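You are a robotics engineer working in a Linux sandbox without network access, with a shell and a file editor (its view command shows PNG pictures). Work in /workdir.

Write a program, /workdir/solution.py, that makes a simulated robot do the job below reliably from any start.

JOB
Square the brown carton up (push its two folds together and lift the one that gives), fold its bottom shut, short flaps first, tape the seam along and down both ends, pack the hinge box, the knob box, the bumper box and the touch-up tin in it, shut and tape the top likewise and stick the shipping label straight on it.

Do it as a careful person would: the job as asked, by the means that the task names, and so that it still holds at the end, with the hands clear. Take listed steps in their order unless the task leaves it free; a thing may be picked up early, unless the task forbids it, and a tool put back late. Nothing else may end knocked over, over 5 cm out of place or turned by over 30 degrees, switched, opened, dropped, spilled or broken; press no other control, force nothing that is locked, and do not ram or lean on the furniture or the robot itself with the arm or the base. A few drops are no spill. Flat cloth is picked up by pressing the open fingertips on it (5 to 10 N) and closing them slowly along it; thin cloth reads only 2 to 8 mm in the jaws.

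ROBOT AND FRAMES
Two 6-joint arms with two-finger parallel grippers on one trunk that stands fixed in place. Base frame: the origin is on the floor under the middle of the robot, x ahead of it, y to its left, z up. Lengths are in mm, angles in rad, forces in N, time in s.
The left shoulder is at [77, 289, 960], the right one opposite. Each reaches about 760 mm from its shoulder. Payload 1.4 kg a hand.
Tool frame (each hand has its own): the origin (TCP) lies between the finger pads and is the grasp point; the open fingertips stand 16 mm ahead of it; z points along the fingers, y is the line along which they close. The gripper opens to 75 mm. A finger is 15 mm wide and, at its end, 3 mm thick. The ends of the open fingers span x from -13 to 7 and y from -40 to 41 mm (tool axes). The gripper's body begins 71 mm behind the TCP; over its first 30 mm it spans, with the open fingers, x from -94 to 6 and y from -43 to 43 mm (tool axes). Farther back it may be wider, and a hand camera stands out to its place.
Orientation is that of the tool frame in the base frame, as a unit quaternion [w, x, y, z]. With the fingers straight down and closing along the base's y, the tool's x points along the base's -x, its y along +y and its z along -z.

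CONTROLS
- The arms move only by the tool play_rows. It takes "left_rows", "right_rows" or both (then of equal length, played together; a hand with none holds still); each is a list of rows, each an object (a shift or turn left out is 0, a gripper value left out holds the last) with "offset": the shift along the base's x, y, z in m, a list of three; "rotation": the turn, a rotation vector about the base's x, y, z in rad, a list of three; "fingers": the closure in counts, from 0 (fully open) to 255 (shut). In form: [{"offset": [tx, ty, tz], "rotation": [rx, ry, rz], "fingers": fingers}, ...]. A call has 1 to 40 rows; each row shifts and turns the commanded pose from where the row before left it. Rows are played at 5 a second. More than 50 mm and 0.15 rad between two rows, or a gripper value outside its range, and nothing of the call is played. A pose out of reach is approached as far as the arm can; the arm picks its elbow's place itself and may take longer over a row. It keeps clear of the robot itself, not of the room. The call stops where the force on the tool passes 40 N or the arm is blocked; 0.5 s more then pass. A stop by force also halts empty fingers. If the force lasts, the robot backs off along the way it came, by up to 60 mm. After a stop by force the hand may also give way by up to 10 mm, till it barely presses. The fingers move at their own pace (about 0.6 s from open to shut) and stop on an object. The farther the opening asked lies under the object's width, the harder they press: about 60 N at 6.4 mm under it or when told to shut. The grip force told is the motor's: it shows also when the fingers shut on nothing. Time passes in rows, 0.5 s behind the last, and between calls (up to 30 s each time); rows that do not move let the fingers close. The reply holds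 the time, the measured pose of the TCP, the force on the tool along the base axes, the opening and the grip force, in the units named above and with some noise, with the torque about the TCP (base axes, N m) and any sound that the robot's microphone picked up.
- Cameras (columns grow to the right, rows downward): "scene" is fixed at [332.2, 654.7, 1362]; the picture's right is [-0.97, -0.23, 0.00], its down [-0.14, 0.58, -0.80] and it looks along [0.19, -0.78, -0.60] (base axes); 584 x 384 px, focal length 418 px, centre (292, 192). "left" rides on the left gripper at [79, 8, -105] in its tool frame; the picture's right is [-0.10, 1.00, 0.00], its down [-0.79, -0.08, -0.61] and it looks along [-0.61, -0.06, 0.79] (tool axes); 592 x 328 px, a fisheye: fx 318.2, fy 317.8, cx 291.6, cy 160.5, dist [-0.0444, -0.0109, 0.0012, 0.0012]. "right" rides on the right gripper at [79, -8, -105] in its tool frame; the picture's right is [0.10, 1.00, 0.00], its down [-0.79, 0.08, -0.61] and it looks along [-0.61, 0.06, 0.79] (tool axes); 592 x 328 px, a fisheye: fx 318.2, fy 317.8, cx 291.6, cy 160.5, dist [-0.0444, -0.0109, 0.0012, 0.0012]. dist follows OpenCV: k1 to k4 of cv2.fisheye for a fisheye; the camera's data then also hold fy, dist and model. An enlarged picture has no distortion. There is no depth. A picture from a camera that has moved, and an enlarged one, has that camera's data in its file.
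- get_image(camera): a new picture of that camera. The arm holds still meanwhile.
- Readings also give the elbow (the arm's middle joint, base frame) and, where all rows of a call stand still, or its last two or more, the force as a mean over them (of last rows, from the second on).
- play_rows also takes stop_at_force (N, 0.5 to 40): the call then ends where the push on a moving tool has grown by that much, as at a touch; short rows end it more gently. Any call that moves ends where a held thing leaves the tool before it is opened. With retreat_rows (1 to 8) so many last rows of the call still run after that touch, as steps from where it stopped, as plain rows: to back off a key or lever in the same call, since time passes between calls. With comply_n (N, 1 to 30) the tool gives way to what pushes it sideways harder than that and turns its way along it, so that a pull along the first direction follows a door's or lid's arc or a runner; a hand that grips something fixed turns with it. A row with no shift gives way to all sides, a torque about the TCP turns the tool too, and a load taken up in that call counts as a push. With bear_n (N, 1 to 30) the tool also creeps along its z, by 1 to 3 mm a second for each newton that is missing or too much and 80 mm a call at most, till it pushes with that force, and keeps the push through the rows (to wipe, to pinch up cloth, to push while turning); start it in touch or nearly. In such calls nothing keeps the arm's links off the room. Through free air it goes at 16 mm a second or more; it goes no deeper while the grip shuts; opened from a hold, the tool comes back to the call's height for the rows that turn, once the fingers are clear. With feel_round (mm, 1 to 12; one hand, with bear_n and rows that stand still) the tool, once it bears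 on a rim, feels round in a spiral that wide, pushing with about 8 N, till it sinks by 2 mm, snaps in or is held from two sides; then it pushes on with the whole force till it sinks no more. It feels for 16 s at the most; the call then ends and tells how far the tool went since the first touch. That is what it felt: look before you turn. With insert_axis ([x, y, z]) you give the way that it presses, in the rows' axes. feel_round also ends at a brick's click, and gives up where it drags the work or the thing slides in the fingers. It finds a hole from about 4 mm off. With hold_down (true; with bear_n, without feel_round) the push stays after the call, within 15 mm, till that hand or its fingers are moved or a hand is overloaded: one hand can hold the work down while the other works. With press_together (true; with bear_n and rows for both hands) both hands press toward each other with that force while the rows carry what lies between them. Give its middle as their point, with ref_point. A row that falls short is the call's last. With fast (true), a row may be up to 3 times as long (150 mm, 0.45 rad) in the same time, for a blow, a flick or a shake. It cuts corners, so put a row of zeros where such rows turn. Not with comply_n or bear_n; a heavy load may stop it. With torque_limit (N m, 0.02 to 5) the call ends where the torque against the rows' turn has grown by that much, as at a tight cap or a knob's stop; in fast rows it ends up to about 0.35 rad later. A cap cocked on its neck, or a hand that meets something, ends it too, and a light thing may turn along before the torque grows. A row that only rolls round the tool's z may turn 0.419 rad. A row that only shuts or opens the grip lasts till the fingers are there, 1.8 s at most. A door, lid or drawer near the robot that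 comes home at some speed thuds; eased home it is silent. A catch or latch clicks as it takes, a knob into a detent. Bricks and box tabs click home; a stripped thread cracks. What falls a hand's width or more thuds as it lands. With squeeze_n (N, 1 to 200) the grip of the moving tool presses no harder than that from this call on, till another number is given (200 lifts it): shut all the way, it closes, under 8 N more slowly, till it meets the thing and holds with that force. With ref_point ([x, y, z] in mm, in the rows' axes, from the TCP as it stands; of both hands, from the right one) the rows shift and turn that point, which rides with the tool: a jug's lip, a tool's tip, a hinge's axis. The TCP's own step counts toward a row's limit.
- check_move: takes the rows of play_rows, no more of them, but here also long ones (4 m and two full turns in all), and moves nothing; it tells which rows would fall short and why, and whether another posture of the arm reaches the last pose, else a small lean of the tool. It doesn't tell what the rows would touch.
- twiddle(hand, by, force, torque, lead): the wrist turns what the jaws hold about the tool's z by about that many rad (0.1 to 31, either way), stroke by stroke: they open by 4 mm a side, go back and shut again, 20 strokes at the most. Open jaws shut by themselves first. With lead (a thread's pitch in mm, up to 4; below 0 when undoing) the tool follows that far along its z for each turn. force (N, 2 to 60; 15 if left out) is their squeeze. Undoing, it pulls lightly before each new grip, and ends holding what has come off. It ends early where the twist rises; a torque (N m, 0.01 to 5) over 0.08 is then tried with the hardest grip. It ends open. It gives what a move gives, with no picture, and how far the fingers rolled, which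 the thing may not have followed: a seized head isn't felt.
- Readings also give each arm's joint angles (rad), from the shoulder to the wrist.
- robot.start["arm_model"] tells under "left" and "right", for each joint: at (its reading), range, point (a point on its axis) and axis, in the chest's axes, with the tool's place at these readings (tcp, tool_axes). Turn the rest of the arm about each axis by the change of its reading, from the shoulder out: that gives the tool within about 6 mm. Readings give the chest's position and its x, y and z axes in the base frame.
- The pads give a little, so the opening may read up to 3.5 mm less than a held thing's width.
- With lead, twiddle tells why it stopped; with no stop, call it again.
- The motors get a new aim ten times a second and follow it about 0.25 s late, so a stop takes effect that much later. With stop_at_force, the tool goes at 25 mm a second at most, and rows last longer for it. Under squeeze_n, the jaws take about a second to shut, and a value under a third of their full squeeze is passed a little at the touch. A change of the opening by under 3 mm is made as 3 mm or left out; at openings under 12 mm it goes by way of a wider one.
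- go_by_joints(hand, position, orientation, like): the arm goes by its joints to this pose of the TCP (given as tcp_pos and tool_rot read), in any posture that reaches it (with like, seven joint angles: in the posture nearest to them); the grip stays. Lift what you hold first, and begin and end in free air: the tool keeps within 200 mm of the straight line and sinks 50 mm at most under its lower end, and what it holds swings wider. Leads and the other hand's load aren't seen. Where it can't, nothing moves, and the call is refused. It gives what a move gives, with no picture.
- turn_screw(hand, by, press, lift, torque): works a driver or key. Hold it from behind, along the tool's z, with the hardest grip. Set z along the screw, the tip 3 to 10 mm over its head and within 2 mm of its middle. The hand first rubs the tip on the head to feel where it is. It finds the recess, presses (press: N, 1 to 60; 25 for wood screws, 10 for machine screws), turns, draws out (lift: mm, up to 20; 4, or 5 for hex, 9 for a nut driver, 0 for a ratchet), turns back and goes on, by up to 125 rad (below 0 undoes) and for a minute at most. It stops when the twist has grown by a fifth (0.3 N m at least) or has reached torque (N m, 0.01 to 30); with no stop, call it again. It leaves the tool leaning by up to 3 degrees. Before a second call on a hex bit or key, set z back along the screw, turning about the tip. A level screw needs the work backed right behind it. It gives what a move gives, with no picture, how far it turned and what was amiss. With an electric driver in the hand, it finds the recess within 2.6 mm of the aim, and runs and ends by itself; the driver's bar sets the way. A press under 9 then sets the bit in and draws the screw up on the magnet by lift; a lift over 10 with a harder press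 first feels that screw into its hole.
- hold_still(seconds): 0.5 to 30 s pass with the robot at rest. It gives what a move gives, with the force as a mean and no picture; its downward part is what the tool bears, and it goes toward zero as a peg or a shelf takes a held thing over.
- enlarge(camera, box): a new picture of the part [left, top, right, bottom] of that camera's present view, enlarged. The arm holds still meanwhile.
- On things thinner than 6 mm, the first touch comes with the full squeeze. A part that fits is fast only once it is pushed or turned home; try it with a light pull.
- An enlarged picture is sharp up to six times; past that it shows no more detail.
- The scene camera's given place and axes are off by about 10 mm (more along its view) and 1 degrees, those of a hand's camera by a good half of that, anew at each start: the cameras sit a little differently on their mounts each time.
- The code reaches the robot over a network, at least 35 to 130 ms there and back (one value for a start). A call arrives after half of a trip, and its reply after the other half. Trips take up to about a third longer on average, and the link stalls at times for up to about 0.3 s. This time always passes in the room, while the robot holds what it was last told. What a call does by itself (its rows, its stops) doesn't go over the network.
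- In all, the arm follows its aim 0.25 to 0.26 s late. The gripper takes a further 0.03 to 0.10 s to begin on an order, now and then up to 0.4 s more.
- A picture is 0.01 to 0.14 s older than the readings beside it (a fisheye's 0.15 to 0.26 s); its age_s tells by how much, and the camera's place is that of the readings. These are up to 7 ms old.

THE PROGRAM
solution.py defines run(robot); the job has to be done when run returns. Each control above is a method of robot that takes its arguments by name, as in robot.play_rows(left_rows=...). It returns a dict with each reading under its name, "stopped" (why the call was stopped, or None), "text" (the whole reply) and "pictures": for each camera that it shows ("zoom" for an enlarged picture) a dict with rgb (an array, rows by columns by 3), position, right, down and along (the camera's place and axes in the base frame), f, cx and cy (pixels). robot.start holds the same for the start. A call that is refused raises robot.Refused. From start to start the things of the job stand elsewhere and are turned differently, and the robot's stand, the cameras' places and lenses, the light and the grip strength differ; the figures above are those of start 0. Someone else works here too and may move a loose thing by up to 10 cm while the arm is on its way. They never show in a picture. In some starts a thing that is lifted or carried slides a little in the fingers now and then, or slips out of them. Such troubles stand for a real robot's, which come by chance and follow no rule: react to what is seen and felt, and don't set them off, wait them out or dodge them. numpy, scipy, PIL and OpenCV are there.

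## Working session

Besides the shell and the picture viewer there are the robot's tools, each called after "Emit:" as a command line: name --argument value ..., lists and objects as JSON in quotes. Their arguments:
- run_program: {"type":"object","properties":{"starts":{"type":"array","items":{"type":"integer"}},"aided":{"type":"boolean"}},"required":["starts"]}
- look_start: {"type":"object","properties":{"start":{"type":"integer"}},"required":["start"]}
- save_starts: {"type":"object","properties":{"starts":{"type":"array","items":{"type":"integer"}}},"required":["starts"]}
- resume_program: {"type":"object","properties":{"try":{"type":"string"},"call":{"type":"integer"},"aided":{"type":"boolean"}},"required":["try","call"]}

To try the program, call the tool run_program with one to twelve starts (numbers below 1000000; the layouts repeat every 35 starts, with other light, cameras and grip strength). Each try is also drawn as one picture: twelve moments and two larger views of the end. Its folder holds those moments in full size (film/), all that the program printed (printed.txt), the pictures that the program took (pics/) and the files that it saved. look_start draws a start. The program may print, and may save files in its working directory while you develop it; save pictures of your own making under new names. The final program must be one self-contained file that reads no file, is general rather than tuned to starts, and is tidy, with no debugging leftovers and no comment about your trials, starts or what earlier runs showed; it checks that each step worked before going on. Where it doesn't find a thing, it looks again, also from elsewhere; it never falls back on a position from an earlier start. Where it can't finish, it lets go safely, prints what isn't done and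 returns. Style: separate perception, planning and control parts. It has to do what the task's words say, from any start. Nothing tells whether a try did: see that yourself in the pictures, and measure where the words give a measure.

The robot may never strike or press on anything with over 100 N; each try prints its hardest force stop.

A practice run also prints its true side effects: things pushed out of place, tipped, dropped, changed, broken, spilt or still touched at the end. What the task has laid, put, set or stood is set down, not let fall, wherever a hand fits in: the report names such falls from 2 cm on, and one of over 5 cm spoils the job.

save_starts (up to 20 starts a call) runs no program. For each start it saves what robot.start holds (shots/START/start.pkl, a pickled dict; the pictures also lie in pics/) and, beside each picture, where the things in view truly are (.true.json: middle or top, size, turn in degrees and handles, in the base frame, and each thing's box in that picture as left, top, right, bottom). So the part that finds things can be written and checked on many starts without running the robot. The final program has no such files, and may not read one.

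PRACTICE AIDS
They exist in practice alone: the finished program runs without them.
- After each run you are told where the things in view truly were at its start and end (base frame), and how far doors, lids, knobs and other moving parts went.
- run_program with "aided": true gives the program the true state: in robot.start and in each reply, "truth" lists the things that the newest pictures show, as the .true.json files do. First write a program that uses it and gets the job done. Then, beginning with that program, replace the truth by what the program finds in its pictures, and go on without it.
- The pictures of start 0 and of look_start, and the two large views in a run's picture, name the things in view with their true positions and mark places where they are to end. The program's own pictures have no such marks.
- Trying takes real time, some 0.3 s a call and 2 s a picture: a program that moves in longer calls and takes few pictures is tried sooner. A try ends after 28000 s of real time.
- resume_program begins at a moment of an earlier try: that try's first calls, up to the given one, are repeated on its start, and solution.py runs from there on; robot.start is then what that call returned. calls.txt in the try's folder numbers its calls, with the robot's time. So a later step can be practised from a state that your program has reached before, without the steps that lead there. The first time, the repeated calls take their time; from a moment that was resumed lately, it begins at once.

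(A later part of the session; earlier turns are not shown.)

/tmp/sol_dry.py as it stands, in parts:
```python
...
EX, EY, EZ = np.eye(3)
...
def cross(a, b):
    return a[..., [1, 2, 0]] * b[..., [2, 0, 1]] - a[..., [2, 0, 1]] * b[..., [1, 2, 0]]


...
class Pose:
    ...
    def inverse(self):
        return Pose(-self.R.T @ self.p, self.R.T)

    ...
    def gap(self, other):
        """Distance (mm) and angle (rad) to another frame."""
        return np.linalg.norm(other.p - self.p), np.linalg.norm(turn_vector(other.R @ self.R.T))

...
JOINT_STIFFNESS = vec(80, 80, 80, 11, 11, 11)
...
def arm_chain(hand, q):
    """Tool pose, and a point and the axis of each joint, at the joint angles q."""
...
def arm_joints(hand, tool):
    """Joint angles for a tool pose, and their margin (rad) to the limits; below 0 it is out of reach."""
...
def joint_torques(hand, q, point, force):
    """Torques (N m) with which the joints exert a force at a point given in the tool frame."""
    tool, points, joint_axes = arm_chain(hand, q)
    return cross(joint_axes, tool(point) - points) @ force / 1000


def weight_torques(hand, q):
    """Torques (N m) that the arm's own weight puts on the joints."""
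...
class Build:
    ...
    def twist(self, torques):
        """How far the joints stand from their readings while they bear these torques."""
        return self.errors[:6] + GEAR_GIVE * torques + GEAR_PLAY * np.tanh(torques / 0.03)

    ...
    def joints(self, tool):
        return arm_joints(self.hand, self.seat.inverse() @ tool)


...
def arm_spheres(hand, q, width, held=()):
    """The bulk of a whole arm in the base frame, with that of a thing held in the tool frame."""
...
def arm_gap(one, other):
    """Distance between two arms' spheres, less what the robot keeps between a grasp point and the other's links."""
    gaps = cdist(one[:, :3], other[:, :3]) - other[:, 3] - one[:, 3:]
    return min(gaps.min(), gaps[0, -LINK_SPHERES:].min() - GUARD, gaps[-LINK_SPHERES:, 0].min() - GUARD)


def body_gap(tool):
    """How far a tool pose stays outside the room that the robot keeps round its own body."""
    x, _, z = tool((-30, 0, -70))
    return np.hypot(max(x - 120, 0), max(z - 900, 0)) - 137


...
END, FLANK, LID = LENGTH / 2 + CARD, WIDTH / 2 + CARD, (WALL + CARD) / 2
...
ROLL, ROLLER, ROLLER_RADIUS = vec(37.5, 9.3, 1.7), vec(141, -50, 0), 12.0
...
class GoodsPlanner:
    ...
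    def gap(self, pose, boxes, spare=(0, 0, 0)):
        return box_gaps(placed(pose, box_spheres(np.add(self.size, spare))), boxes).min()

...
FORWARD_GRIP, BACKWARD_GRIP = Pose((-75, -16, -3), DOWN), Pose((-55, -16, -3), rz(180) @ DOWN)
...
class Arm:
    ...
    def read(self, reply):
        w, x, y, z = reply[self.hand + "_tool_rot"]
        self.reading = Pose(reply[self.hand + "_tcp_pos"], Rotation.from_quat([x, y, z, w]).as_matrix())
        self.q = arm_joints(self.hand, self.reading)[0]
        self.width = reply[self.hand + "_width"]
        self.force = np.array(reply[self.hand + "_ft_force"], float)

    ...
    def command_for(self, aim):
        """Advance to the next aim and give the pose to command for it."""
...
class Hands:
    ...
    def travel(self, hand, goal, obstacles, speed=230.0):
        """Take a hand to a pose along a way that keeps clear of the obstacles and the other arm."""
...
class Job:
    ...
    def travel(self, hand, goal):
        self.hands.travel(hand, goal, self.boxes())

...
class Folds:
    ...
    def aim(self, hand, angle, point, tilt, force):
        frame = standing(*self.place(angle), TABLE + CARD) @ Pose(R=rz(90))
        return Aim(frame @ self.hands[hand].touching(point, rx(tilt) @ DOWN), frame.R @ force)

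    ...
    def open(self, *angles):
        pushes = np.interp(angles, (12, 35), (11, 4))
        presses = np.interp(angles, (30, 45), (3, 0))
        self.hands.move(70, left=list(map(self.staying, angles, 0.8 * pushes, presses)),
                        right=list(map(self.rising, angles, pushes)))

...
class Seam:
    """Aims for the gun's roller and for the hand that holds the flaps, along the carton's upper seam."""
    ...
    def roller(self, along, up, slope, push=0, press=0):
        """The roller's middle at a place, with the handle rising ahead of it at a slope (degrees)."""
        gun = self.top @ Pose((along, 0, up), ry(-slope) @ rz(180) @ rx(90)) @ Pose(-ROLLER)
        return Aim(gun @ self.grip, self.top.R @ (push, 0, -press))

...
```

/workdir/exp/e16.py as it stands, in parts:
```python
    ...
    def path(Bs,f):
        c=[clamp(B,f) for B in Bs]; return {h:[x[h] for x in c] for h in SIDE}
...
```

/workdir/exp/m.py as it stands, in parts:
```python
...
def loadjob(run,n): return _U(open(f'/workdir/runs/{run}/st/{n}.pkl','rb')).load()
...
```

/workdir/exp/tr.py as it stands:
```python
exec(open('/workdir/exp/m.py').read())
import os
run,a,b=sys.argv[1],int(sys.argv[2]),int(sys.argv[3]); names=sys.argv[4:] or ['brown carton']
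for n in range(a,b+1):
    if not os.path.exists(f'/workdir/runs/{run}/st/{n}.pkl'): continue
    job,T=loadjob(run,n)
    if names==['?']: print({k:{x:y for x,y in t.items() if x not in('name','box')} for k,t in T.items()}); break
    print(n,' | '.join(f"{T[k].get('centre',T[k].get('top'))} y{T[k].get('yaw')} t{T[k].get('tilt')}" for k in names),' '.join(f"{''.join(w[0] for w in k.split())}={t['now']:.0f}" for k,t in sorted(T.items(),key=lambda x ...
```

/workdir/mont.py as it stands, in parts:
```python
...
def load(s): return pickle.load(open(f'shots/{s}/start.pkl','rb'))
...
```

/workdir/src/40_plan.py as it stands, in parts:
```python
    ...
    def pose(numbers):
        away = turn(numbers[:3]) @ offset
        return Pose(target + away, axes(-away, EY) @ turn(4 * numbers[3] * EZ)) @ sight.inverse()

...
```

```bash
cd /workdir; python3 exp/tr.py 067_start12 296 327 "inside" "red tape gun" | awk 'NR==1||NR>8'; grep -E "FC|AT" runs/067_start12/log.txt | head -12 | cut -c1-200; python3 exp/tr.py 067_start8 207 226 "inside" "red tape gun"| awk 'NR==1||NR>10'; grep -E "FC|AT" runs/067_start8/log.txt | cut -c1-200
```

```text
297 [394.0, 53.0, 921.0] y-158.0 tNone | [379.0, 497.0, 769.0] y-30.0 t0 
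308 [394.0, 53.0, 921.0] y-158.0 tNone | [378.0, 496.0, 769.0] y-29.0 t0 
309 [394.0, 53.0, 921.0] y-158.0 tNone | [380.0, 501.0, 882.0] y-29.0 t1 
310 [394.0, 53.0, 921.0] y-158.0 tNone | [380.0, 501.0, 883.0] y-29.0 t1 
312 [394.0, 53.0, 921.0] y-158.0 tNone | [380.0, 501.0, 883.0] y-29.0 t1 
313 [394.0, 53.0, 921.0] y-158.0 tNone | [380.0, 501.0, 883.0] y-29.0 t1 
314 [394.0, 53.0, 921.0] y-158.0 tNone | [380.0, 502.0, 884.0] y-29.0 t1 
315 [394.0, 53.0, 921.0] y-158.0 tNone | [193.0, -43.0, 1013.0] y70.0 t88 
316 [394.0, 53.0, 921.0] y-158.0 tNone | [225.0, -29.0, 1017.0] y99.0 t88 
318 [394.0, 53.0, 921.0] y-158.0 tNone | [226.0, -31.0, 1021.0] y91.0 t89 
319 [394.0, 53.0, 921.0] y-158.0 tNone | [225.0, -31.0, 1021.0] y91.0 t89 
320 [394.0, 53.0, 921.0] y-158.0 tNone | [225.0, -31.0, 1021.0] y91.0 t89 
321 [394.0, 53.0, 921.0] y-158.0 tNone | [242.0, -22.0, 1022.0] y49.0 t89 
322 [394.0, 53.0, 921.0] y-158.0 tNone | [245.0, -25.0, 1049.0] y7.0 t91 
323 [394.0, 53.0, 921.0] y-158.0 tNone | [246.0, -24.0, 1056.0] y16.0 t90 
324 [394.0, 53.0, 921.0] y-158.0 tNone | [245.0, -25.0, 1056.0] y16.0 t90 
325 [394.0, 53.0, 921.0] y-158.0 tNone | [250.0, -19.0, 1061.0] y122.0 t87 
326 [394.0, 53.0, 921.0] y-158.0 tNone | [273.0, 19.0, 1011.0] y160.0 t77 
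327 [445.0, -22.0, 921.0] y-163.0 tNone | [277.0, 22.0, 1008.0] y159.0 t76 
   FC [-14.6  13.9   3.4] [-12.2  14.9   2.    0.    0.    0.   -0.    0. ] [0.4 0.7 0.2 0.1 0.1 0.1 0.1 0.1] [(0.93), (0.93)]
   FC [ 10.3 -18.    4. ] [ 12.7 -16.8   2.6   0.    0.    0.   -0.    0. ] [0.4 0.7 0.2 0.1 0.1 0.1 0.1 0.1] [(0.93), (0.93)]
   FC [-12.8  12.5   3.6] [-10.7  13.8   2.4   0.    0.    0.   -0.    0. ] [0.4 0.7 0.2 0.1 0.1 0.1 0.1 0.1] [(0.94), (0.94)]
   FC [-0.8 -2.2  1.7] [ 1.5 -0.9  0.4  0.   0.   0.  -0.   0. ] [0.4 0.7 0.2 0.1 0.1 0.1 0.1 0.1] [(0.94), (0.94)]
   FC [-11.4  10.4   3.7] [-9.9 11.9  2.5  0.   0.   0.  -0.   0. ] [0.4 0.5 0.2 0.1 0.1 0.1 0.1 0.1] [(0.94), (0.94)]
   FC [-0.8 -3.3  1.4] [ 0.8 -1.8  0.1  0.   0.   0.  -0.   0. ] [0.3 0.5 0.2 0.1 0.1 0.1 0.1 0.1] [(0.94), (0.94)]
   FC [1.9 2.7 1.3] [ 1.1  7.5  0.4  3.2  0.4  0.2 -4.   2.8] [0.4 0.7 0.2 0.4 0.9 1.1 6.1 2.4] [(0.81), (0.81)]
   FC [-3.4  1.7  2.4] [-5.5  5.7  3.2 -0.   0.  -0.   0.   0. ] [1.1 7.7 0.3 0.1 0.1 0.1 0.1 0.1] [(0.14), (0.14)]
   FC [  9.7 -14.    0.4] [ 3.5 -3.  -0.2 -2.6  2.1 -4.7 -1.4  1.4] [0.4 0.9 0.2 0.6 0.5 2.3 0.8 8.8] [(0.91), (0.88)]
   FC [ 59.  -12.8  -2.5] [56.7 -5.3 -2.5 -2.2 -4.9 -5.7  4.9 -2.7] [0.8 1.4 0.4 1.  2.7 2.  1.9 9.6] [(0.26), (0.44)]
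   FC [ 14.9 -11.6   2. ] [ 6.3 -3.5  1.6 -1.6 -0.6 -0.5  4.1  0.2] [ 0.4  1.   0.2  0.7  0.6  9.9  1.3 10. ] [(0.61), (0.76)]
   FC [4.1 1.3 2. ] [ 0.3 -4.   0.   2.2  0.2  0.8  0.7  0. ] [ 0.4  0.6  0.3  0.4  0.5  9.8  1.  10. ] [(0.72), (0.7)]
208 [405.0, 39.0, 921.0] y-135.0 tNone | [428.0, 471.0, 769.0] y-32.0 t0 
221 [405.0, 39.0, 921.0] y-135.0 tNone | [426.0, 473.0, 875.0] y-32.0 t1 
223 [405.0, 39.0, 921.0] y-135.0 tNone | [427.0, 474.0, 875.0] y-32.0 t1 
224 [405.0, 39.0, 921.0] y-135.0 tNone | [427.0, 474.0, 875.0] y-32.0 t1 
225 [405.0, 39.0, 921.0] y-135.0 tNone | [427.0, 474.0, 876.0] y-31.0 t1 
   FC [6.  5.6 2.8] [ 5.1 10.   1.4  3.2  0.   0.1 -1.2  1.1] [0.4 0.8 0.2 0.4 0.7 1.  7.  1.6] [(0.83), (0.83)]
   FC [-6.2 20.7  4.7] [-7.9 20.5  6.   0.  -0.   0.  -0.   0. ] [ 1.7 11.7  0.5  0.1  0.1  0.1  0.1  0.1] [(0.12), (0.13)]
   FC [ 0.1 -8.7  0.1] [-1.6 -1.6 -0.  -1.4  0.6 -2.2  0.  -1.6] [0.3 0.8 0.2 0.9 0.5 2.5 2.  2.9] [(0.87), (0.87)]
   FC [28.2 -9.2 -2.6] [27.5 -4.8 -2.8 -4.7 -3.6 -0.9 -1.2 -1. ] [0.4 3.4 0.3 2.4 3.4 1.8 3.  9.9] [(0.45), (0.47)]
   FC [ 6.8 -6.4  0.3] [ 5.2 -3.2  0.2 -3.1  0.6 -0.   0.9 -0.2] [ 0.3  0.8  0.2  0.8  0.5 10.   1.1  9.9] [(0.75), (0.93)]
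   FC [-3.   4.2  2.2] [-7.3  3.   0.9  2.  -3.   1.4  0.1  0. ] [ 0.9  0.9  0.3  1.   0.6  9.9  1.6 10. ] [(0.76), (0.76)]
  AT [-7.3  3. ] 0.9
   FC [3.3 5.2 1.7] [ 0.8  3.4  0.9  1.7  2.7  0.  -3.1  0. ] [ 0.6  0.8  0.3  0.7  1.4 10.   1.8 10. ] [(0.94), (0.94)]
   FC [-0.6 -0.8 -1.5] [-4.9 -1.3 -0.4 -3.6 -1.2 -0.1 -1.9  0.1] [ 0.5  0.6  0.4  0.5  0.7 10.   0.5 10. ] [(0.72), (0.73)]
  AT [-4.9 -1.3] -0.4
```

```bash
cd /workdir; python3 exp/tr.py 067_start12 312 327 "brown carton" "back wall" "front bottom flap"; python3 exp/tr.py 065_start8 575 624 "brown carton" 2>&1 | tail -3
```

```text
312 [361.0, 133.0, 876.0] y-158.0 t90 | [430.0, -27.0, 876.0] yNone tNone | [374.0, 101.0, 953.0] yNone tNone bbf=53 fbf=53 lbf=100 rbf=97 btf=1 ftf=0 ltf=0 rtf=0 bw=89 lw=91 rw=91
313 [361.0, 133.0, 876.0] y-158.0 t90 | [430.0, -27.0, 876.0] yNone tNone | [374.0, 101.0, 953.0] yNone tNone bbf=53 fbf=53 lbf=100 rbf=97 btf=1 ftf=0 ltf=0 rtf=0 bw=89 lw=91 rw=91
314 [361.0, 133.0, 876.0] y-158.0 t90 | [429.0, -27.0, 876.0] yNone tNone | [377.0, 93.0, 927.0] yNone tNone bbf=91 fbf=91 lbf=100 rbf=97 btf=1 ftf=0 ltf=0 rtf=0 bw=89 lw=91 rw=91
315 [361.0, 133.0, 876.0] y-158.0 t90 | [429.0, -27.0, 876.0] yNone tNone | [377.0, 93.0, 927.0] yNone tNone bbf=91 fbf=90 lbf=100 rbf=97 btf=1 ftf=0 ltf=0 rtf=0 bw=89 lw=91 rw=91
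316 [361.0, 133.0, 876.0] y-158.0 t90 | [429.0, -27.0, 876.0] yNone tNone | [377.0, 93.0, 927.0] yNone tNone bbf=91 fbf=90 lbf=100 rbf=97 btf=1 ftf=0 ltf=0 rtf=0 bw=89 lw=91 rw=91
318 [361.0, 133.0, 876.0] y-158.0 t90 | [429.0, -27.0, 876.0] yNone tNone | [377.0, 93.0, 927.0] yNone tNone bbf=91 fbf=90 lbf=100 rbf=97 btf=1 ftf=0 ltf=0 rtf=0 bw=89 lw=91 rw=91
319 [361.0, 133.0, 876.0] y-158.0 t90 | [429.0, -27.0, 876.0] yNone tNone | [377.0, 93.0, 927.0] yNone tNone bbf=91 fbf=90 lbf=100 rbf=97 btf=1 ftf=0 ltf=0 rtf=0 bw=89 lw=91 rw=91
320 [361.0, 133.0, 876.0] y-158.0 t90 | [429.0, -27.0, 876.0] yNone tNone | [377.0, 93.0, 927.0] yNone tNone bbf=91 fbf=90 lbf=100 rbf=97 btf=1 ftf=0 ltf=0 rtf=0 bw=89 lw=91 rw=91
321 [381.0, 143.0, 876.0] y-158.0 t90 | [449.0, -17.0, 876.0] yNone tNone | [397.0, 102.0, 927.0] yNone tNone bbf=91 fbf=90 lbf=100 rbf=97 btf=1 ftf=0 ltf=0 rtf=0 bw=89 lw=91 rw=91
322 [383.0, 142.0, 876.0] y-157.0 t90 | [453.0, -17.0, 876.0] yNone tNone | [400.0, 102.0, 927.0] yNone tNone bbf=91 fbf=90 lbf=100 rbf=97 btf=1 ftf=0 ltf=0 rtf=0 bw=89 lw=91 rw=91
323 [383.0, 142.0, 876.0] y-157.0 t90 | [453.0, -17.0, 876.0] yNone tNone | [400.0, 102.0, 927.0] yNone tNone bbf=91 fbf=90 lbf=100 rbf=97 btf=1 ftf=0 ltf=0 rtf=0 bw=89 lw=91 rw=91
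324 [383.0, 142.0, 876.0] y-157.0 t90 | [453.0, -17.0, 876.0] yNone tNone | [400.0, 102.0, 927.0] yNone tNone bbf=91 fbf=90 lbf=100 rbf=97 btf=1 ftf=0 ltf=0 rtf=0 bw=89 lw=91 rw=91
325 [383.0, 142.0, 876.0] y-157.0 t90 | [453.0, -17.0, 876.0] yNone tNone | [400.0, 102.0, 927.0] yNone tNone bbf=91 fbf=90 lbf=100 rbf=97 btf=1 ftf=0 ltf=0 rtf=0 bw=89 lw=91 rw=91
326 [383.0, 142.0, 876.0] y-157.0 t90 | [453.0, -17.0, 876.0] yNone tNone | [400.0, 102.0, 927.0] yNone tNone bbf=91 fbf=90 lbf=100 rbf=97 btf=1 ftf=0 ltf=0 rtf=0 bw=89 lw=91 rw=91
327 [420.0, 61.0, 876.0] y-163.0 t90 | [464.0, -107.0, 876.0] yNone tNone | [430.0, 28.0, 953.0] yNone tNone bbf=90 fbf=53 lbf=100 rbf=97 btf=0 ftf=0 ltf=0 rtf=0 bw=92 lw=88 rw=88
622 [447.0, -46.0, 792.0] y-159.0 t90 bbf=90 fbf=90 lbf=90 rbf=90 btf=90 ftf=90 ltf=99 rtf=93 bw=88 lw=92 rw=92
623 [447.0, -46.0, 792.0] y-159.0 t90 bbf=90 fbf=90 lbf=90 rbf=90 btf=90 ftf=90 ltf=99 rtf=93 bw=88 lw=92 rw=92
624 [447.0, -46.0, 792.0] y-159.0 t90 bbf=90 fbf=90 lbf=90 rbf=90 btf=90 ftf=90 ltf=99 rtf=93 bw=88 lw=92 rw=92
```

```bash
cd /workdir; cat src/10_arm.py
```

```text
# ----------------------------------------------------------------------------
# Model of the arms
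# ----------------------------------------------------------------------------

SIDE = {"left": 1, "right": -1}
OTHER = {"left": "right", "right": "left"}
DOWN = axes(-EZ, EY)
TIP = 16.0
UPPER_ARM, FOREARM, FOREARM_BEND, WRIST, HAND, HAND_OFFSET = 264.0, 252.2, 0.2402, 74.0, 166.3, 44.1
JOINT_RANGE = np.array([[-2.58, 3.02], [-1.536, 2.059], [0.035, 3.054],
                        [-1.536, 1.536], [0.035, 3.107], [-2.059, 2.059]])
JOINT_STIFFNESS = vec(80, 80, 80, 11, 11, 11)
JOINT_LAG = vec(8.3, 10, 10, 20, 17, 13) / 1000
JOINT_LAG_PER_NM = vec(0, 2, 2, 0, 0, 0) / 1000
GEAR_GIVE = vec(2.5, 0.8, 1.3, 5, 7, 6) / 1000
GEAR_PLAY = vec(1.2, 0, 0, 1.2, 1.2, 0.5) / 1000
LINK_SPHERES, GUARD = 13, 50.0
FINGER_CORNERS = np.array([(6.5, -39.3, 15.5), (6.5, 39.3, 15.5)])


def at_tip(point, R):
    """The tool pose that has the fingertips' middle at a point."""
    return Pose(np.asarray(point, float) - TIP * R[:, 2], R)


def arm_chain(hand, q):
    """Tool pose, and a point and the axis of each joint, at the joint angles q."""
    side = SIDE[hand]
    out = vec(np.cos(q[0]), -side * np.sin(q[0]), 0)
    across = vec(-out[1], out[0], 0)

    def along(angle):
        return np.sin(angle) * out + np.cos(angle) * EZ

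    pitch, swing, roll = q[1] + q[2] + q[3], side * (q[4] - np.pi / 2), -side * q[5]
    z = np.cos(swing) * along(pitch) + np.sin(swing) * across
    x0 = along(pitch + np.pi / 2)
    y0 = np.cos(swing) * across - np.sin(swing) * along(pitch)
    x, y = np.cos(roll) * x0 + np.sin(roll) * y0, np.cos(roll) * y0 - np.sin(roll) * x0
    foot = vec(60, 300 * side, 960)
    shoulder = foot + 20 * out
    elbow = shoulder + UPPER_ARM * along(q[1])
    wrist = elbow + FOREARM * along(q[1] + q[2] - FOREARM_BEND)
    knuckle = wrist + WRIST * along(pitch)
    tool = Pose(knuckle + HAND * z + HAND_OFFSET * x, np.column_stack([x, y, z]))
    return (tool, np.array([foot, shoulder, elbow, wrist, knuckle, knuckle]),
            np.array([-side * EZ, across, across, across, -side * x0, -side * z]))


def arm_joints(hand, tool):
    """Joint angles for a tool pose, and their margin (rad) to the limits; below 0 it is out of reach."""
    side, z = SIDE[hand], tool.R[:, 2]
    knuckle = tool.p - HAND * z - HAND_OFFSET * tool.R[:, 0] - vec(60, 300 * side, 960)
    heading = np.arctan2(knuckle[1], knuckle[0])
    out = vec(np.cos(heading), np.sin(heading), 0)
    across = vec(-out[1], out[0], 0)
    pitch = np.arctan2(z @ out, z[2]) % (2 * np.pi)
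    swing = np.arcsin(np.clip(z @ across, -1, 1))
    reach, height = knuckle @ out - WRIST * np.sin(pitch) - 20, knuckle[2] - WRIST * np.cos(pitch)
    span = np.hypot(reach, height)
    bend = np.arccos(np.clip((span ** 2 - UPPER_ARM ** 2 - FOREARM ** 2) / (2 * UPPER_ARM * FOREARM), -1, 1))
    lean = np.arctan2(reach, height) - np.arctan2(FOREARM * np.sin(bend), UPPER_ARM + FOREARM * np.cos(bend))
    x0 = np.cos(pitch) * out - np.sin(pitch) * EZ
    roll = np.arctan2(-x0 @ tool.R[:, 1], x0 @ tool.R[:, 0])
    q = vec(-side * heading, lean, bend + FOREARM_BEND, pitch - lean - bend - FOREARM_BEND,
            np.pi / 2 + side * swing, -side * roll)
    margin = min((q - JOINT_RANGE[:, 0]).min(), (JOINT_RANGE[:, 1] - q).min(), (UPPER_ARM + FOREARM - span) / 150)
    return q, margin


def joint_torques(hand, q, point, force):
    """Torques (N m) with which the joints exert a force at a point given in the tool frame."""
    tool, points, joint_axes = arm_chain(hand, q)
    return cross(joint_axes, tool(point) - points) @ force / 1000


def weight_torques(hand, q):
    """Torques (N m) that the arm's own weight puts on the joints."""
    tool, points, joint_axes = arm_chain(hand, q)
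    masses = ((1, 1.47, (points[1] + points[2]) / 2), (2, 0.98, (points[2] + points[3]) / 2),
              (3, 0.47, 0.2 * points[3] + 0.8 * points[4] + 55 * SIDE[hand] * joint_axes[4]),
              (4, 0.4, points[4]), (5, 0.7, tool((-34, 0, -86))))
    torques = np.zeros(6)
    for link, mass, centre in masses:
        torques[:link + 1] -= 9.81e-3 * mass * cross(joint_axes, centre - points)[:link + 1, 2]
    return torques


def camera_mount(hand):
    """The hand camera's place in the tool frame, as designed."""
    return Pose(R=rz(5.7 * SIDE[hand])) @ Pose((79.7, 0, -105.1), axes((-0.612, 0, 0.791), (-0.791, 0, -0.612)))


class Build:
    """How one arm differs from its design: its joints' zeros, its seat and its camera's mount."""

    USUAL = np.r_[0, 0.011, -0.005, np.zeros(7), -0.02, np.zeros(7)]
    SPREAD = np.r_[[0.015] * 3, [0.035] * 3, 7, 4, 4, 0.006, 0.008, 0.003, [5] * 3, [0.012] * 3]

    def __init__(self, hand, errors=USUAL):
        self.hand, self.errors = hand, errors
        foot = vec(60, 300 * SIDE[hand], 960)
        self.seat = Pose(foot + errors[6:9], turn(errors[9:12])) @ Pose(-foot)
        self.mount = camera_mount(hand) @ Pose(errors[12:15], turn(errors[15:18]))

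    def twist(self, torques):
        """How far the joints stand from their readings while they bear these torques."""
        return self.errors[:6] + GEAR_GIVE * torques + GEAR_PLAY * np.tanh(torques / 0.03)

    def tool(self, q, torques):
        return self.seat @ arm_chain(self.hand, q + self.twist(torques))[0]

    def joints(self, tool):
        return arm_joints(self.hand, self.seat.inverse() @ tool)


def spheres_along(start, end, radius, count):
    ends, shares = np.empty((2, 4)), np.arange(count)[:, None] / (count - 1)
    ends[:, :3], ends[:, 3] = (start, end), radius
    return ends[0] + shares * (ends[1] - ends[0])


def placed(pose, spheres):
    return np.column_stack([pose(spheres[:, :3]), spheres[:, 3]])


@functools.lru_cache(None)
def hand_spheres(width):
    """The gripper's bulk in the tool frame, as rows of x, y, z and radius; the first is the grasp point."""
    parts = [[(0, 0, 0, 0), (90, 0, -118, 21)], spheres_along((-44, 0, -112), (-44, 0, -170), 33, 3),
             spheres_along((0, 0, -125), (70, 0, -122), 8, 5)]
    for side in (-1, 1):
        y = side * width / 2
        parts += [spheres_along((-1, y, 9), (-9, y + side * 6, -62), (7, 15), 5),
                  spheres_along((-14, y, -10), (-68, y + side * 6, -66), (8, 15), 5),
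                  spheres_along((-10, side * 28, -86), (-78, side * 28, -86), 18, 4),
                  [(-44 + side * 34, 0, -86, 18)]]
    return np.vstack(parts)


def arm_spheres(hand, q, width, held=()):
    """The bulk of a whole arm in the base frame, with that of a thing held in the tool frame."""
    tool, (_, shoulder, elbow, wrist, knuckle, _), joint_axes = arm_chain(hand, q)
    motor = SIDE[hand] * joint_axes[4]
    crook = elbow + 60 * cross(unit(wrist - elbow), joint_axes[1])
    return np.vstack([placed(tool, np.vstack([hand_spheres(round(width)), *held])),
                      spheres_along(knuckle + 40 * motor, knuckle + 70 * motor, 34, 2),
                      spheres_along(wrist, knuckle + 50 * motor, (42, 34), 3), spheres_along(crook, wrist, 36, 7),
                      spheres_along(shoulder, elbow, 48, 6)])


def arm_gap(one, other):
    """Distance between two arms' spheres, less what the robot keeps between a grasp point and the other's links."""
    gaps = cdist(one[:, :3], other[:, :3]) - other[:, 3] - one[:, 3:]
    return min(gaps.min(), gaps[0, -LINK_SPHERES:].min() - GUARD, gaps[-LINK_SPHERES:, 0].min() - GUARD)


def body_gap(tool):
    """How far a tool pose stays outside the room that the robot keeps round its own body."""
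    x, _, z = tool((-30, 0, -70))
    return np.hypot(max(x - 120, 0), max(z - 900, 0)) - 137


def box_gaps(spheres, boxes):
    """Distance from each sphere to the nearest box; a box is the pose of its middle and its size."""
    middles, turns, sizes = map(np.array, zip(*[(pose.p, pose.R, size) for pose, size in boxes]))
    x, y, z = (np.abs((spheres[:, :3] - middles[:, None]) @ turns) - sizes[:, None] / 2).T
    outside = np.sqrt(np.maximum(x, 0) ** 2 + np.maximum(y, 0) ** 2 + np.maximum(z, 0) ** 2)
    return (outside + np.minimum(np.maximum(np.maximum(x, y), z), 0)).min(1) - spheres[:, 3]
```

```bash
cd /workdir; grep -h -B2 "blocked" runs/0[3-6]*/log.txt | cut -c1-190 | tail -40
```

```text
  TEXT 597 stopped in row 7 (right hand): the arm was blocked (hand on something outside); the commanded pose is now the measured one
X fast+rest BLK 7 (0, 0, -24.0) 2.5 65 [153.57   0.49] [0.6 3.  3. ] [-0.5 -0.1  3.1]
  STOP 599 stopped in row 4 (right hand): the arm was blocked (hand on something outside); the commanded pose is now the measured one
  TEXT 599 stopped in row 4 (right hand): the arm was blocked (hand on something outside); the commanded pose is now the measured one
--
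X single ok 1 (0, 0, -16.0) 0.8 89 [100.16   0.32] [-0.3 -0.2 -0.5] [-0.8  0.1 16.8]
X single ok 1 (0, 0, -18.0) 0.8 100 [111.82   0.35] [-0.7  0.4 -0.4] [-1.1 -0.1 18.9]
  STOP 605 stopped in row 1 (right hand): the arm was blocked (hand on something outside); the commanded pose is now the measured one
  TEXT 605 stopped in row 1 (right hand): the arm was blocked (hand on something outside); the commanded pose is now the measured one
--
X double ok 3 (0, 0, -12.0) 1.2 66 [77.15  0.24] [ 0.  -1.  -0.7] [ 3.1  2.2 12.3]
X double ok 3 (0, 0, -16.0) 1.2 77 [100.2    0.32] [-1.  -0.3 -1. ] [-0.3  0.4 15.2]
  STOP 609 stopped in row 3 (right hand): the arm was blocked (hand on something outside); the commanded pose is now the measured one
  TEXT 609 stopped in row 3 (right hand): the arm was blocked (hand on something outside); the commanded pose is now the measured one
--
#594 t1061.7 l aim [295.  -52.2 797.1] err [ 1.7  5.4 -3.7] [0.5 0.4 0.5] P [-1.5  1.9  2.3] w 21.8
#595 t1063.1 l aim [295.  -52.2 797.1] err [ 1.   4.5 -3.4] [0.5 0.4 0.2] P [-1.5  1.9  2.3] w 21.8
  STOP 596 stopped in row 7 (right hand): the arm was blocked (hand on something outside); the commanded pose is now the measured one
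  TEXT 596 heard: rip
  TEXT 596 stopped in row 7 (right hand): the arm was blocked (hand on something outside); the commanded pose is now the measured one
--
#590 t1050.0 r aim [449.8  44.9 845.1] err [1.6 2.1 1.9] [ 0.9 -0.   0.3] P [ -0.2  -1.1 -14. ] w 75.1
  HOLD [42.5  1.   1.9]
  STOP 591 stopped in row 33 (left hand): the arm was blocked; the commanded pose is now the measured one
  TEXT 591 stopped in row 33 (left hand): the arm was blocked; the commanded pose is now the measured one
--
#595 t1065.4 l aim [283.7  -9.6 797.1] err [ 2.2  1.8 -0.4] [0.  0.2 0.1] P [ 0.8 -1.5 -1.4] w 21.8
#596 t1066.4 l aim [283.7  -9.6 797.1] err [ 0.5 -0.7  1.2] [-0.1 -0.   0. ] P [ 0.9 -1.7 -1.6] w 21.8
  STOP 597 stopped in row 7 (right hand): the arm was blocked (hand on something outside); the commanded pose is now the measured one
  TEXT 597 heard: rip
  TEXT 597 stopped in row 7 (right hand): the arm was blocked (hand on something outside); the commanded pose is now the measured one
--
#601 t1074.2 l aim [290.2  -7.  835.6] err [14.2  8.2  0.7] [ 1.1 -2.3  1.6] P [4.4 2.4 0.9] w 21.8
  R [-119.4    2.1   -8.8] [5.  0.6 0.9] 61
  STOP 602 stopped in row 7 (right hand): the arm was blocked (hand on something outside); the commanded pose is now the measured one
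  TEXT 602 stopped in row 7 (right hand): the arm was blocked (hand on something outside); the commanded pose is now the measured one
--
#225 t489.1 r aim [452.   62.4 929.2] err [2.1 1.6 1.5] [ 1.  -0.2  0.1] P [ -0.3  -0.9 -13.7] w 74.8
  HOLD [47.6  0.5  1.5]
  STOP 226 stopped in row 37 (left hand): the arm was blocked; the commanded pose is now the measured one
```

```bash
cd /workdir; cat > exp/c18.py <<'E'
exec(open('/workdir/exp/m.py').read())
job,T=loadjob('067_start8',225)
H=job.hands
def send(rows,options):
    a=H.left; print('CALL',len(rows),a.command.p,a.aim.pose.p,'lead',a.lead, a.sense)
H.send=send
_r=H.rows_to
def rows_to(aims):
    r=_r(aims); a=H.left; q=a.build.joints(a.aim.pose)[0]
    print(len(r),a.aim.pose.p,'gun',(a.aim.pose@BACKWARD_GRIP.inverse()).p,q,'cmdgap',np.array(a.command.gap(a.aim.pose)),'body',round(body_gap(a.command)),'arm',round(arm_gap(arm_spheres('left',arm_joints('left',a.command)[0],22),arm_spheres('right',arm_joints('right',H.right.command)[0],75))))
    return r
H.rows_to=rows_to
seam=Seam(job,BACKWARD_GRIP)
wall=END+ROLLER_RADIUS
job.travel("left", seam.roller(-wall - 35, -43, 92).pose)
# force from joint errors
for run,ns in (('067_start12',(303,309,314,316,321,325)),):
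  for n in ns:
    j,T=loadjob(run,n)
    for a in j.hands.arms.values():
        tool,pts,ax=arm_chain(a.hand,a.q); J=np.hstack([cross(ax,tool.p-pts)/1000,ax])
        w=np.linalg.solve(J,JOINT_STIFFNESS*(arm_joints(a.hand,a.command)[0]-a.q))
        print(n,a.hand,-w,a.force)
E
python3 exp/c18.py | awk 'NR%3==0||NR>30'
```

```text
1 [396.99 471.81 973.07] gun [447.54 448.02 986.05] [-0.61  0.07  1.85  0.95  1.55  1.84] cmdgap [55.33  0.2 ] body 170 arm 382
1 [ 402.32  422.16 1091.57] gun [ 441.93  386.26 1112.38] [-0.5  -0.22  1.79  0.96  1.51  1.76] cmdgap [62.83  0.22] body 234 arm 378
1 [ 409.    361.03 1130.44] gun [ 432.9   311.79 1147.58] [-0.33 -0.34  1.83  0.85  1.51  1.58] cmdgap [49.   0.2] body 250 arm 331
1 [ 411.53  298.03 1149.05] gun [ 417.16  241.49 1156.88] [-0.14 -0.42  1.89  0.71  1.51  1.37] cmdgap [50.59  0.2 ] body 263 arm 291
1 [ 400.42  235.79 1168.94] gun [ 389.11  179.74 1164.44] [ 0.05 -0.5   1.95  0.56  1.52  1.15] cmdgap [53.39  0.2 ] body 269 arm 265
1 [ 375.57  177.3  1190.84] gun [ 352.42  128.21 1172.28] [ 0.26 -0.59  2.02  0.41  1.53  0.93] cmdgap [56.33  0.21] body 272 arm 236
1 [ 336.94  126.   1215.62] gun [ 309.87   87.3  1183.07] [ 0.47 -0.68  2.09  0.24  1.53  0.68] cmdgap [59.49  0.21] body 273 arm 214
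1 [ 284.78   86.55 1244.1 ] gun [ 262.67   57.32 1199.97] [ 0.7  -0.78  2.16  0.07  1.54  0.42] cmdgap [62.39  0.22] body 277 arm 207
1 [ 220.75   65.5  1276.7 ] gun [ 210.76   40.4  1226.11] [ 0.95 -0.89  2.25 -0.12  1.55  0.14] cmdgap [64.16  0.22] body 285 arm 223
1 [ 217.49    8.83 1217.22] gun [ 208.36   -8.81 1163.41] [ 1.09 -0.76  2.38 -0.3   1.57  0.02] cmdgap [56.5  0.2] body 231 arm 140
1 [ 221.78  -13.05 1178.2 ] gun [ 210.97  -26.53 1123.5 ] [ 1.12 -0.68  2.44 -0.36  1.58  0.01] cmdgap [56.36  0.2 ] body 200 arm 105
1 [ 221.78  -13.05 1178.2 ] gun [ 210.97  -26.53 1123.5 ] [ 1.12 -0.68  2.44 -0.36  1.58  0.01] cmdgap [56.36  0.2 ] body 200 arm 105
1 [ 221.78  -13.05 1178.2 ] gun [ 210.97  -26.53 1123.5 ] [ 1.12 -0.68  2.44 -0.36  1.58  0.01] cmdgap [56.36  0.2 ] body 200 arm 105
1 [ 221.78  -13.05 1178.2 ] gun [ 210.97  -26.53 1123.5 ] [ 1.12 -0.68  2.44 -0.36  1.58  0.01] cmdgap [71.72  0.23] body 212 arm 115
CALL 37 [ 200.8    -5.24 1246.34] [ 221.78  -13.05 1178.2 ] lead 119.4295963024922 [0. 0. 0. 0. 0. 0.]
2 [ 222.94  -30.86 1136.95] gun [ 210.6   -39.97 1081.68] [ 1.15 -0.59  2.49 -0.42  1.6  -0.  ] cmdgap [55.95  0.2 ] body 165 arm 80
1 [ 221.97  -40.63 1107.05] gun [ 208.67  -46.56 1051.57] [ 1.17 -0.54  2.53 -0.46  1.6  -0.01] cmdgap [55.49  0.2 ] body 140 arm 67
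1 [ 220.78  -45.14 1089.68] gun [ 206.98  -49.21 1034.15] [ 1.18 -0.5   2.56 -0.49  1.61 -0.01] cmdgap [55.16  0.19] body 125 arm 62
1 [ 220.07  -47.18 1080.94] gun [ 206.03  -50.31 1025.42] [ 1.18 -0.48  2.57 -0.5   1.61 -0.02] cmdgap [54.98  0.19] body 117 arm 61
1 [ 220.07  -47.18 1080.94] gun [ 206.03  -50.31 1025.42] [ 1.18 -0.48  2.57 -0.5   1.61 -0.02] cmdgap [54.98  0.19] body 117 arm 61
1 [ 220.07  -47.18 1080.94] gun [ 206.03  -50.31 1025.42] [ 1.18 -0.48  2.57 -0.5   1.61 -0.02] cmdgap [54.98  0.19] body 117 arm 61
1 [ 220.07  -47.18 1080.94] gun [ 206.03  -50.31 1025.42] [ 1.18 -0.48  2.57 -0.5   1.61 -0.02] cmdgap [70.45  0.22] body 131 arm 60
CALL 8 [ 202.17  -52.85 1148.84] [ 220.07  -47.18 1080.94] lead 139.04894549525932 [0. 0. 0. 0. 0. 0.]
303 left [ 4.66  0.02  5.59 -0.18  1.17  0.05] [ 0.5 -0.8  2.6]
303 right [ 6.25  1.67  5.24 -0.5   1.54  0.08] [2.6 1.5 1.6]
309 left [  5.93   5.45 -11.4   -1.47   1.57  -0.37] [-0.6  0.5 -7.6]
309 right [ 6.19  1.7   5.15 -0.5   1.54  0.06] [1.9 1.  1.9]
314 left [  6.17   5.43 -10.26  -1.42   1.64  -0.36] [ 0.2  0.3 -7.4]
314 right [-4.03 -1.3  11.35  1.15 -0.5  -0.95] [-2.1 -1.  11.4]
316 left [ 2.97 -0.33 -7.   -0.5  -0.2  -0.49] [-1.3  0.5 -4.5]
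316 right [-4.07 -1.38 11.4   1.15 -0.5  -0.95] [-2.3 -0.8 11.3]
321 left [-0.12 -1.   -4.4  -0.53  1.24 -0.94] [-3.1 -1.  -5.4]
321 right [ 1.58  0.64 10.52  0.53 -0.16 -0.17] [ 0.7  0.7 10.7]
325 left [-0.71 -4.76  1.17  1.43  0.17  0.57] [-0.6 -0.2 -1.9]
325 right [-2.46 -1.53 12.29  0.71 -0.25 -0.27] [ 0.1 -0.9 11.9]
```

```bash
cd /workdir; grep -l "^X " runs/0*/log.txt; grep -h "^X " runs/05[5-9]*/log.txt runs/06*/log.txt | cut -c1-150
```

```text
runs/058_start8/log.txt
runs/060_start8/log.txt
X step 0.8 [44.815  0.148] [ 0.003 -0.035 -0.021 -0.089 -0.002  0.019] [ 253.   -77.9 1013.9] [ 1.  -5.1 -7.6]
X step 0.8 [49.697  0.162] [ 0.006 -0.035 -0.029 -0.095  0.005  0.018] [ 252.7  -78.1 1014.2] [ 1.7 -4.4 -8.3]
X step 0.8 [54.748  0.176] [ 0.006 -0.036 -0.036 -0.101  0.008  0.018] [ 252.   -78.8 1014.3] [ 1.6 -1.6 -8.7]
X step 0.7 [59.674  0.188] [ 0.011 -0.038 -0.046 -0.101  0.017  0.019] [ 252.2  -78.8 1014.6] [-0.4 -1.5 -9.2]
X step 0.8 [63.965  0.201] [ 0.013 -0.036 -0.052 -0.11   0.021  0.018] [ 252.1  -79.2 1015.5] [-0.6  0.  -8.7]
X step 1.3 [81.29   0.269] [ 0.018 -0.039 -0.053 -0.174  0.025  0.015] [ 252.5  -78.6 1003.4] [-0.4  0.7 -1.2]
X j3 2.6 [21.645  0.081] [-0.001 -0.013 -0.001 -0.067 -0.004  0.008] [ 254.1  -81.2 1018.1] [0.1 2.3 0.6]
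X j2 2.6 [34.14   0.107] [ 0.002 -0.018 -0.028 -0.06  -0.001  0.011] [ 261.   -93.8 1048.5] [-2.3  4.8 -3.4]
X j1 3.0 [71.061  0.219] [ 0.003 -0.074 -0.025 -0.117  0.002  0.011] [ 259.3  -90.4 1053.7] [ 0.2  0.5 -1.2]
X j2 2.7 [27.19   0.074] [ 0.002 -0.007 -0.038 -0.028  0.001  0.006] [ 264.7  -99.5 1071.3] [-1.4  4.8 -5.7]
X j2 0.8 [67.664  0.16 ] [ 0.002 -0.008 -0.124 -0.027  0.001  0.007] [ 265.5 -101.5 1077.3] [-1.2  6.  -3.8]
X init ok 3 (0, 0, -10.0) 1.2 94 [64.44  0.2 ] [0.6 1.7 1.4] [-0.8  0.3 10.3]
X slow BLK 28 (0, 0, -24.0) 6.7 64 [151.43   0.49] [-0.8  3.   2.3] [1.  0.9 2.4]
X mid BLK 7 (0, 0, -24.0) 2.5 64 [152.01   0.49] [2.  3.3 1.7] [-0.1 -0.3  4.5]
X fast+rest BLK 7 (0, 0, -24.0) 2.5 65 [153.57   0.49] [0.6 3.  3. ] [-0.5 -0.1  3.1]
X fast BLK 4 (0, 0, -24.0) 1.9 66 [153.31   0.49] [0.6 2.2 2.5] [ 0.3 -0.4  2.5]
X single ok 1 (0, 0, -12.0) 0.8 66 [77.35  0.24] [-0.3 -0.4 -0.4] [ 1.7  0.2 13.6]
X single ok 1 (0, 0, -14.0) 0.8 77 [88.62  0.28] [-0.2 -0.9 -0.6] [ 0.9 -0.2 16. ]
X single ok 1 (0, 0, -16.0) 0.8 89 [100.16   0.32] [-0.3 -0.2 -0.5] [-0.8  0.1 16.8]
X single ok 1 (0, 0, -18.0) 0.8 100 [111.82   0.35] [-0.7  0.4 -0.4] [-1.1 -0.1 18.9]
X single BLK 1 (0, 0, -20.0) 1.3 112 [130.13   0.42] [1.6 3.8 5. ] [1.6 0.8 3.4]
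X double ok 3 (0, 0, -12.0) 1.2 66 [77.15  0.24] [ 0.  -1.  -0.7] [ 3.1  2.2 12.3]
X double ok 3 (0, 0, -16.0) 1.2 77 [100.2    0.32] [-1.  -0.3 -1. ] [-0.3  0.4 15.2]
X double BLK 3 (0, 0, -20.0) 1.7 100 [130.71   0.42] [1.5 4.  5.1] [ 2.  -1.2  3.1]
```

```bash
cd /workdir; python3 -c "
import cv2
a=cv2.imread('runs/067_start8/film.png'); cv2.imwrite('v/a.png',a[520:])"; ls runs/067_start8/pics | tail -3; cat runs/067_start8/printed.txt | head
```

```text
245_right.png
251_left.json
251_left.png
```

View /workdir/v/a.png

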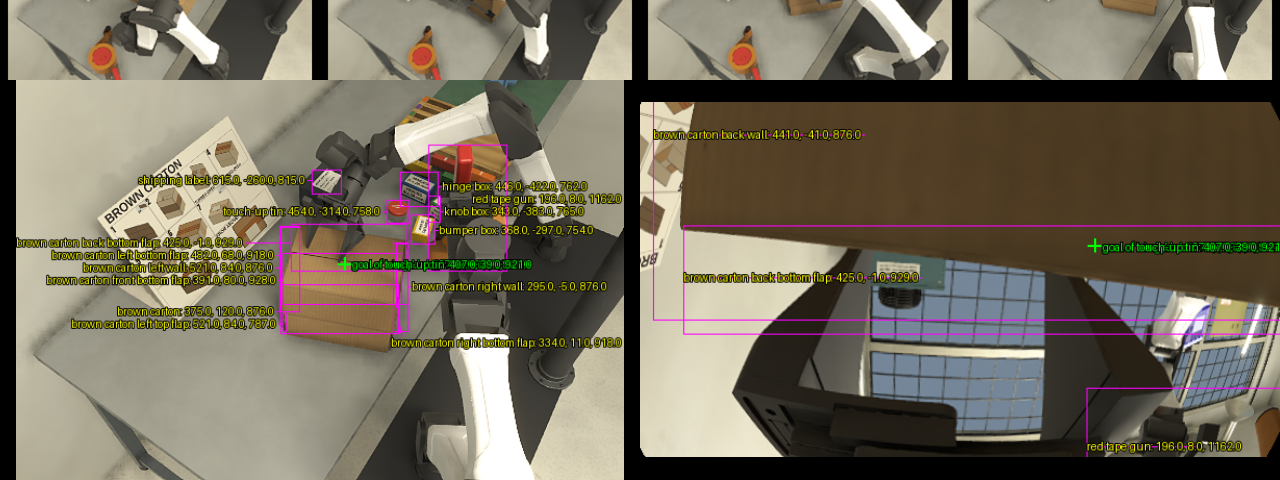

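```bash
cd /workdir; cat > exp/c19.py <<'E'
exec(open('/workdir/exp/m.py').read())
import os
for run,ns in (('067_start12',range(309,352)),('067_start8',range(220,226))):
  for n in ns:
    if not os.path.exists(f'runs/{run}/st/{n}.pkl'): continue
    j,T=loadjob(run,n); a=j.hands.left; b=j.hands.right
    if a.command.gap(a.reading)[0]>40: print(n,np.array(a.command.gap(a.reading)),(arm_joints('left',a.command)[0]-a.q)*100,a.force,'| R',np.array(b.command.gap(b.reading)))
j,T=loadjob('067_start8',225); a=j.hands.left; seam=Seam(j,BACKWARD_GRIP)
aim=seam.roller(-170,-43+97,92); a.aim=aim; a.sense[:]=0; a.trim[:]=0
c=a.command_for(aim); q=a.build.joints(aim.pose)[0]
r=arm_chain('left',q-a.build.twist(weight_torques('left',q)-joint_torques('left',q,a.load[0],4*EZ)))[0]
print(c.gap(r),a.load,a.build.errors[:6])
E
python3 exp/c19.py
```

```text
315 [48.69  0.16] [ 0.4  -3.13 -2.85 -9.83  0.58  0.29] [ 0.1 -2.3 -4.8] | R [85.92  0.28]
316 [45.01  0.14] [ 0.5  -2.76 -3.08 -8.58  0.44  1.31] [-1.3  0.5 -4.5] | R [85.92  0.28]
318 [41.09  0.13] [-0.22 -2.69 -2.31 -8.58 -0.4   1.37] [ 1.2 -1.4 -3.5] | R [85.92  0.28]
319 [40.7   0.13] [ 0.12 -2.67 -2.24 -8.61  0.06  1.27] [-1.  0. -3.] | R [85.92  0.28]
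320 [40.73  0.13] [-0.13 -2.46 -2.35 -8.7  -0.18  1.25] [-0.6  0.1 -4.8] | R [85.92  0.28]
321 [62.08  0.26] [ -1.5   -2.62  -3.   -12.67  10.34 -11.62] [-3.1 -1.  -5.4] | R [84.14  0.31]
322 [54.06  0.23] [ -1.57  -2.89  -2.59  -9.58   9.62 -11.23] [-2.4 -2.4 -2.8] | R [83.85  0.31]
323 [56.05  0.24] [ -1.73  -3.28  -2.79  -9.66   9.01 -11.33] [-2.6 -2.2 -3.1] | R [83.68  0.31]
326 [47.67  0.16] [-1.54 -0.16 -5.52 -9.85  0.57 -1.25] [-8.2  0.4 -6.4] | R [85.51  0.29]
(np.float64(39.67028851627364), np.float64(0.1284318733247338)) (array([ 55., -16.,  -3.]), 4.0) [-0.02  0.01  0.    0.06 -0.    0.  ]
```

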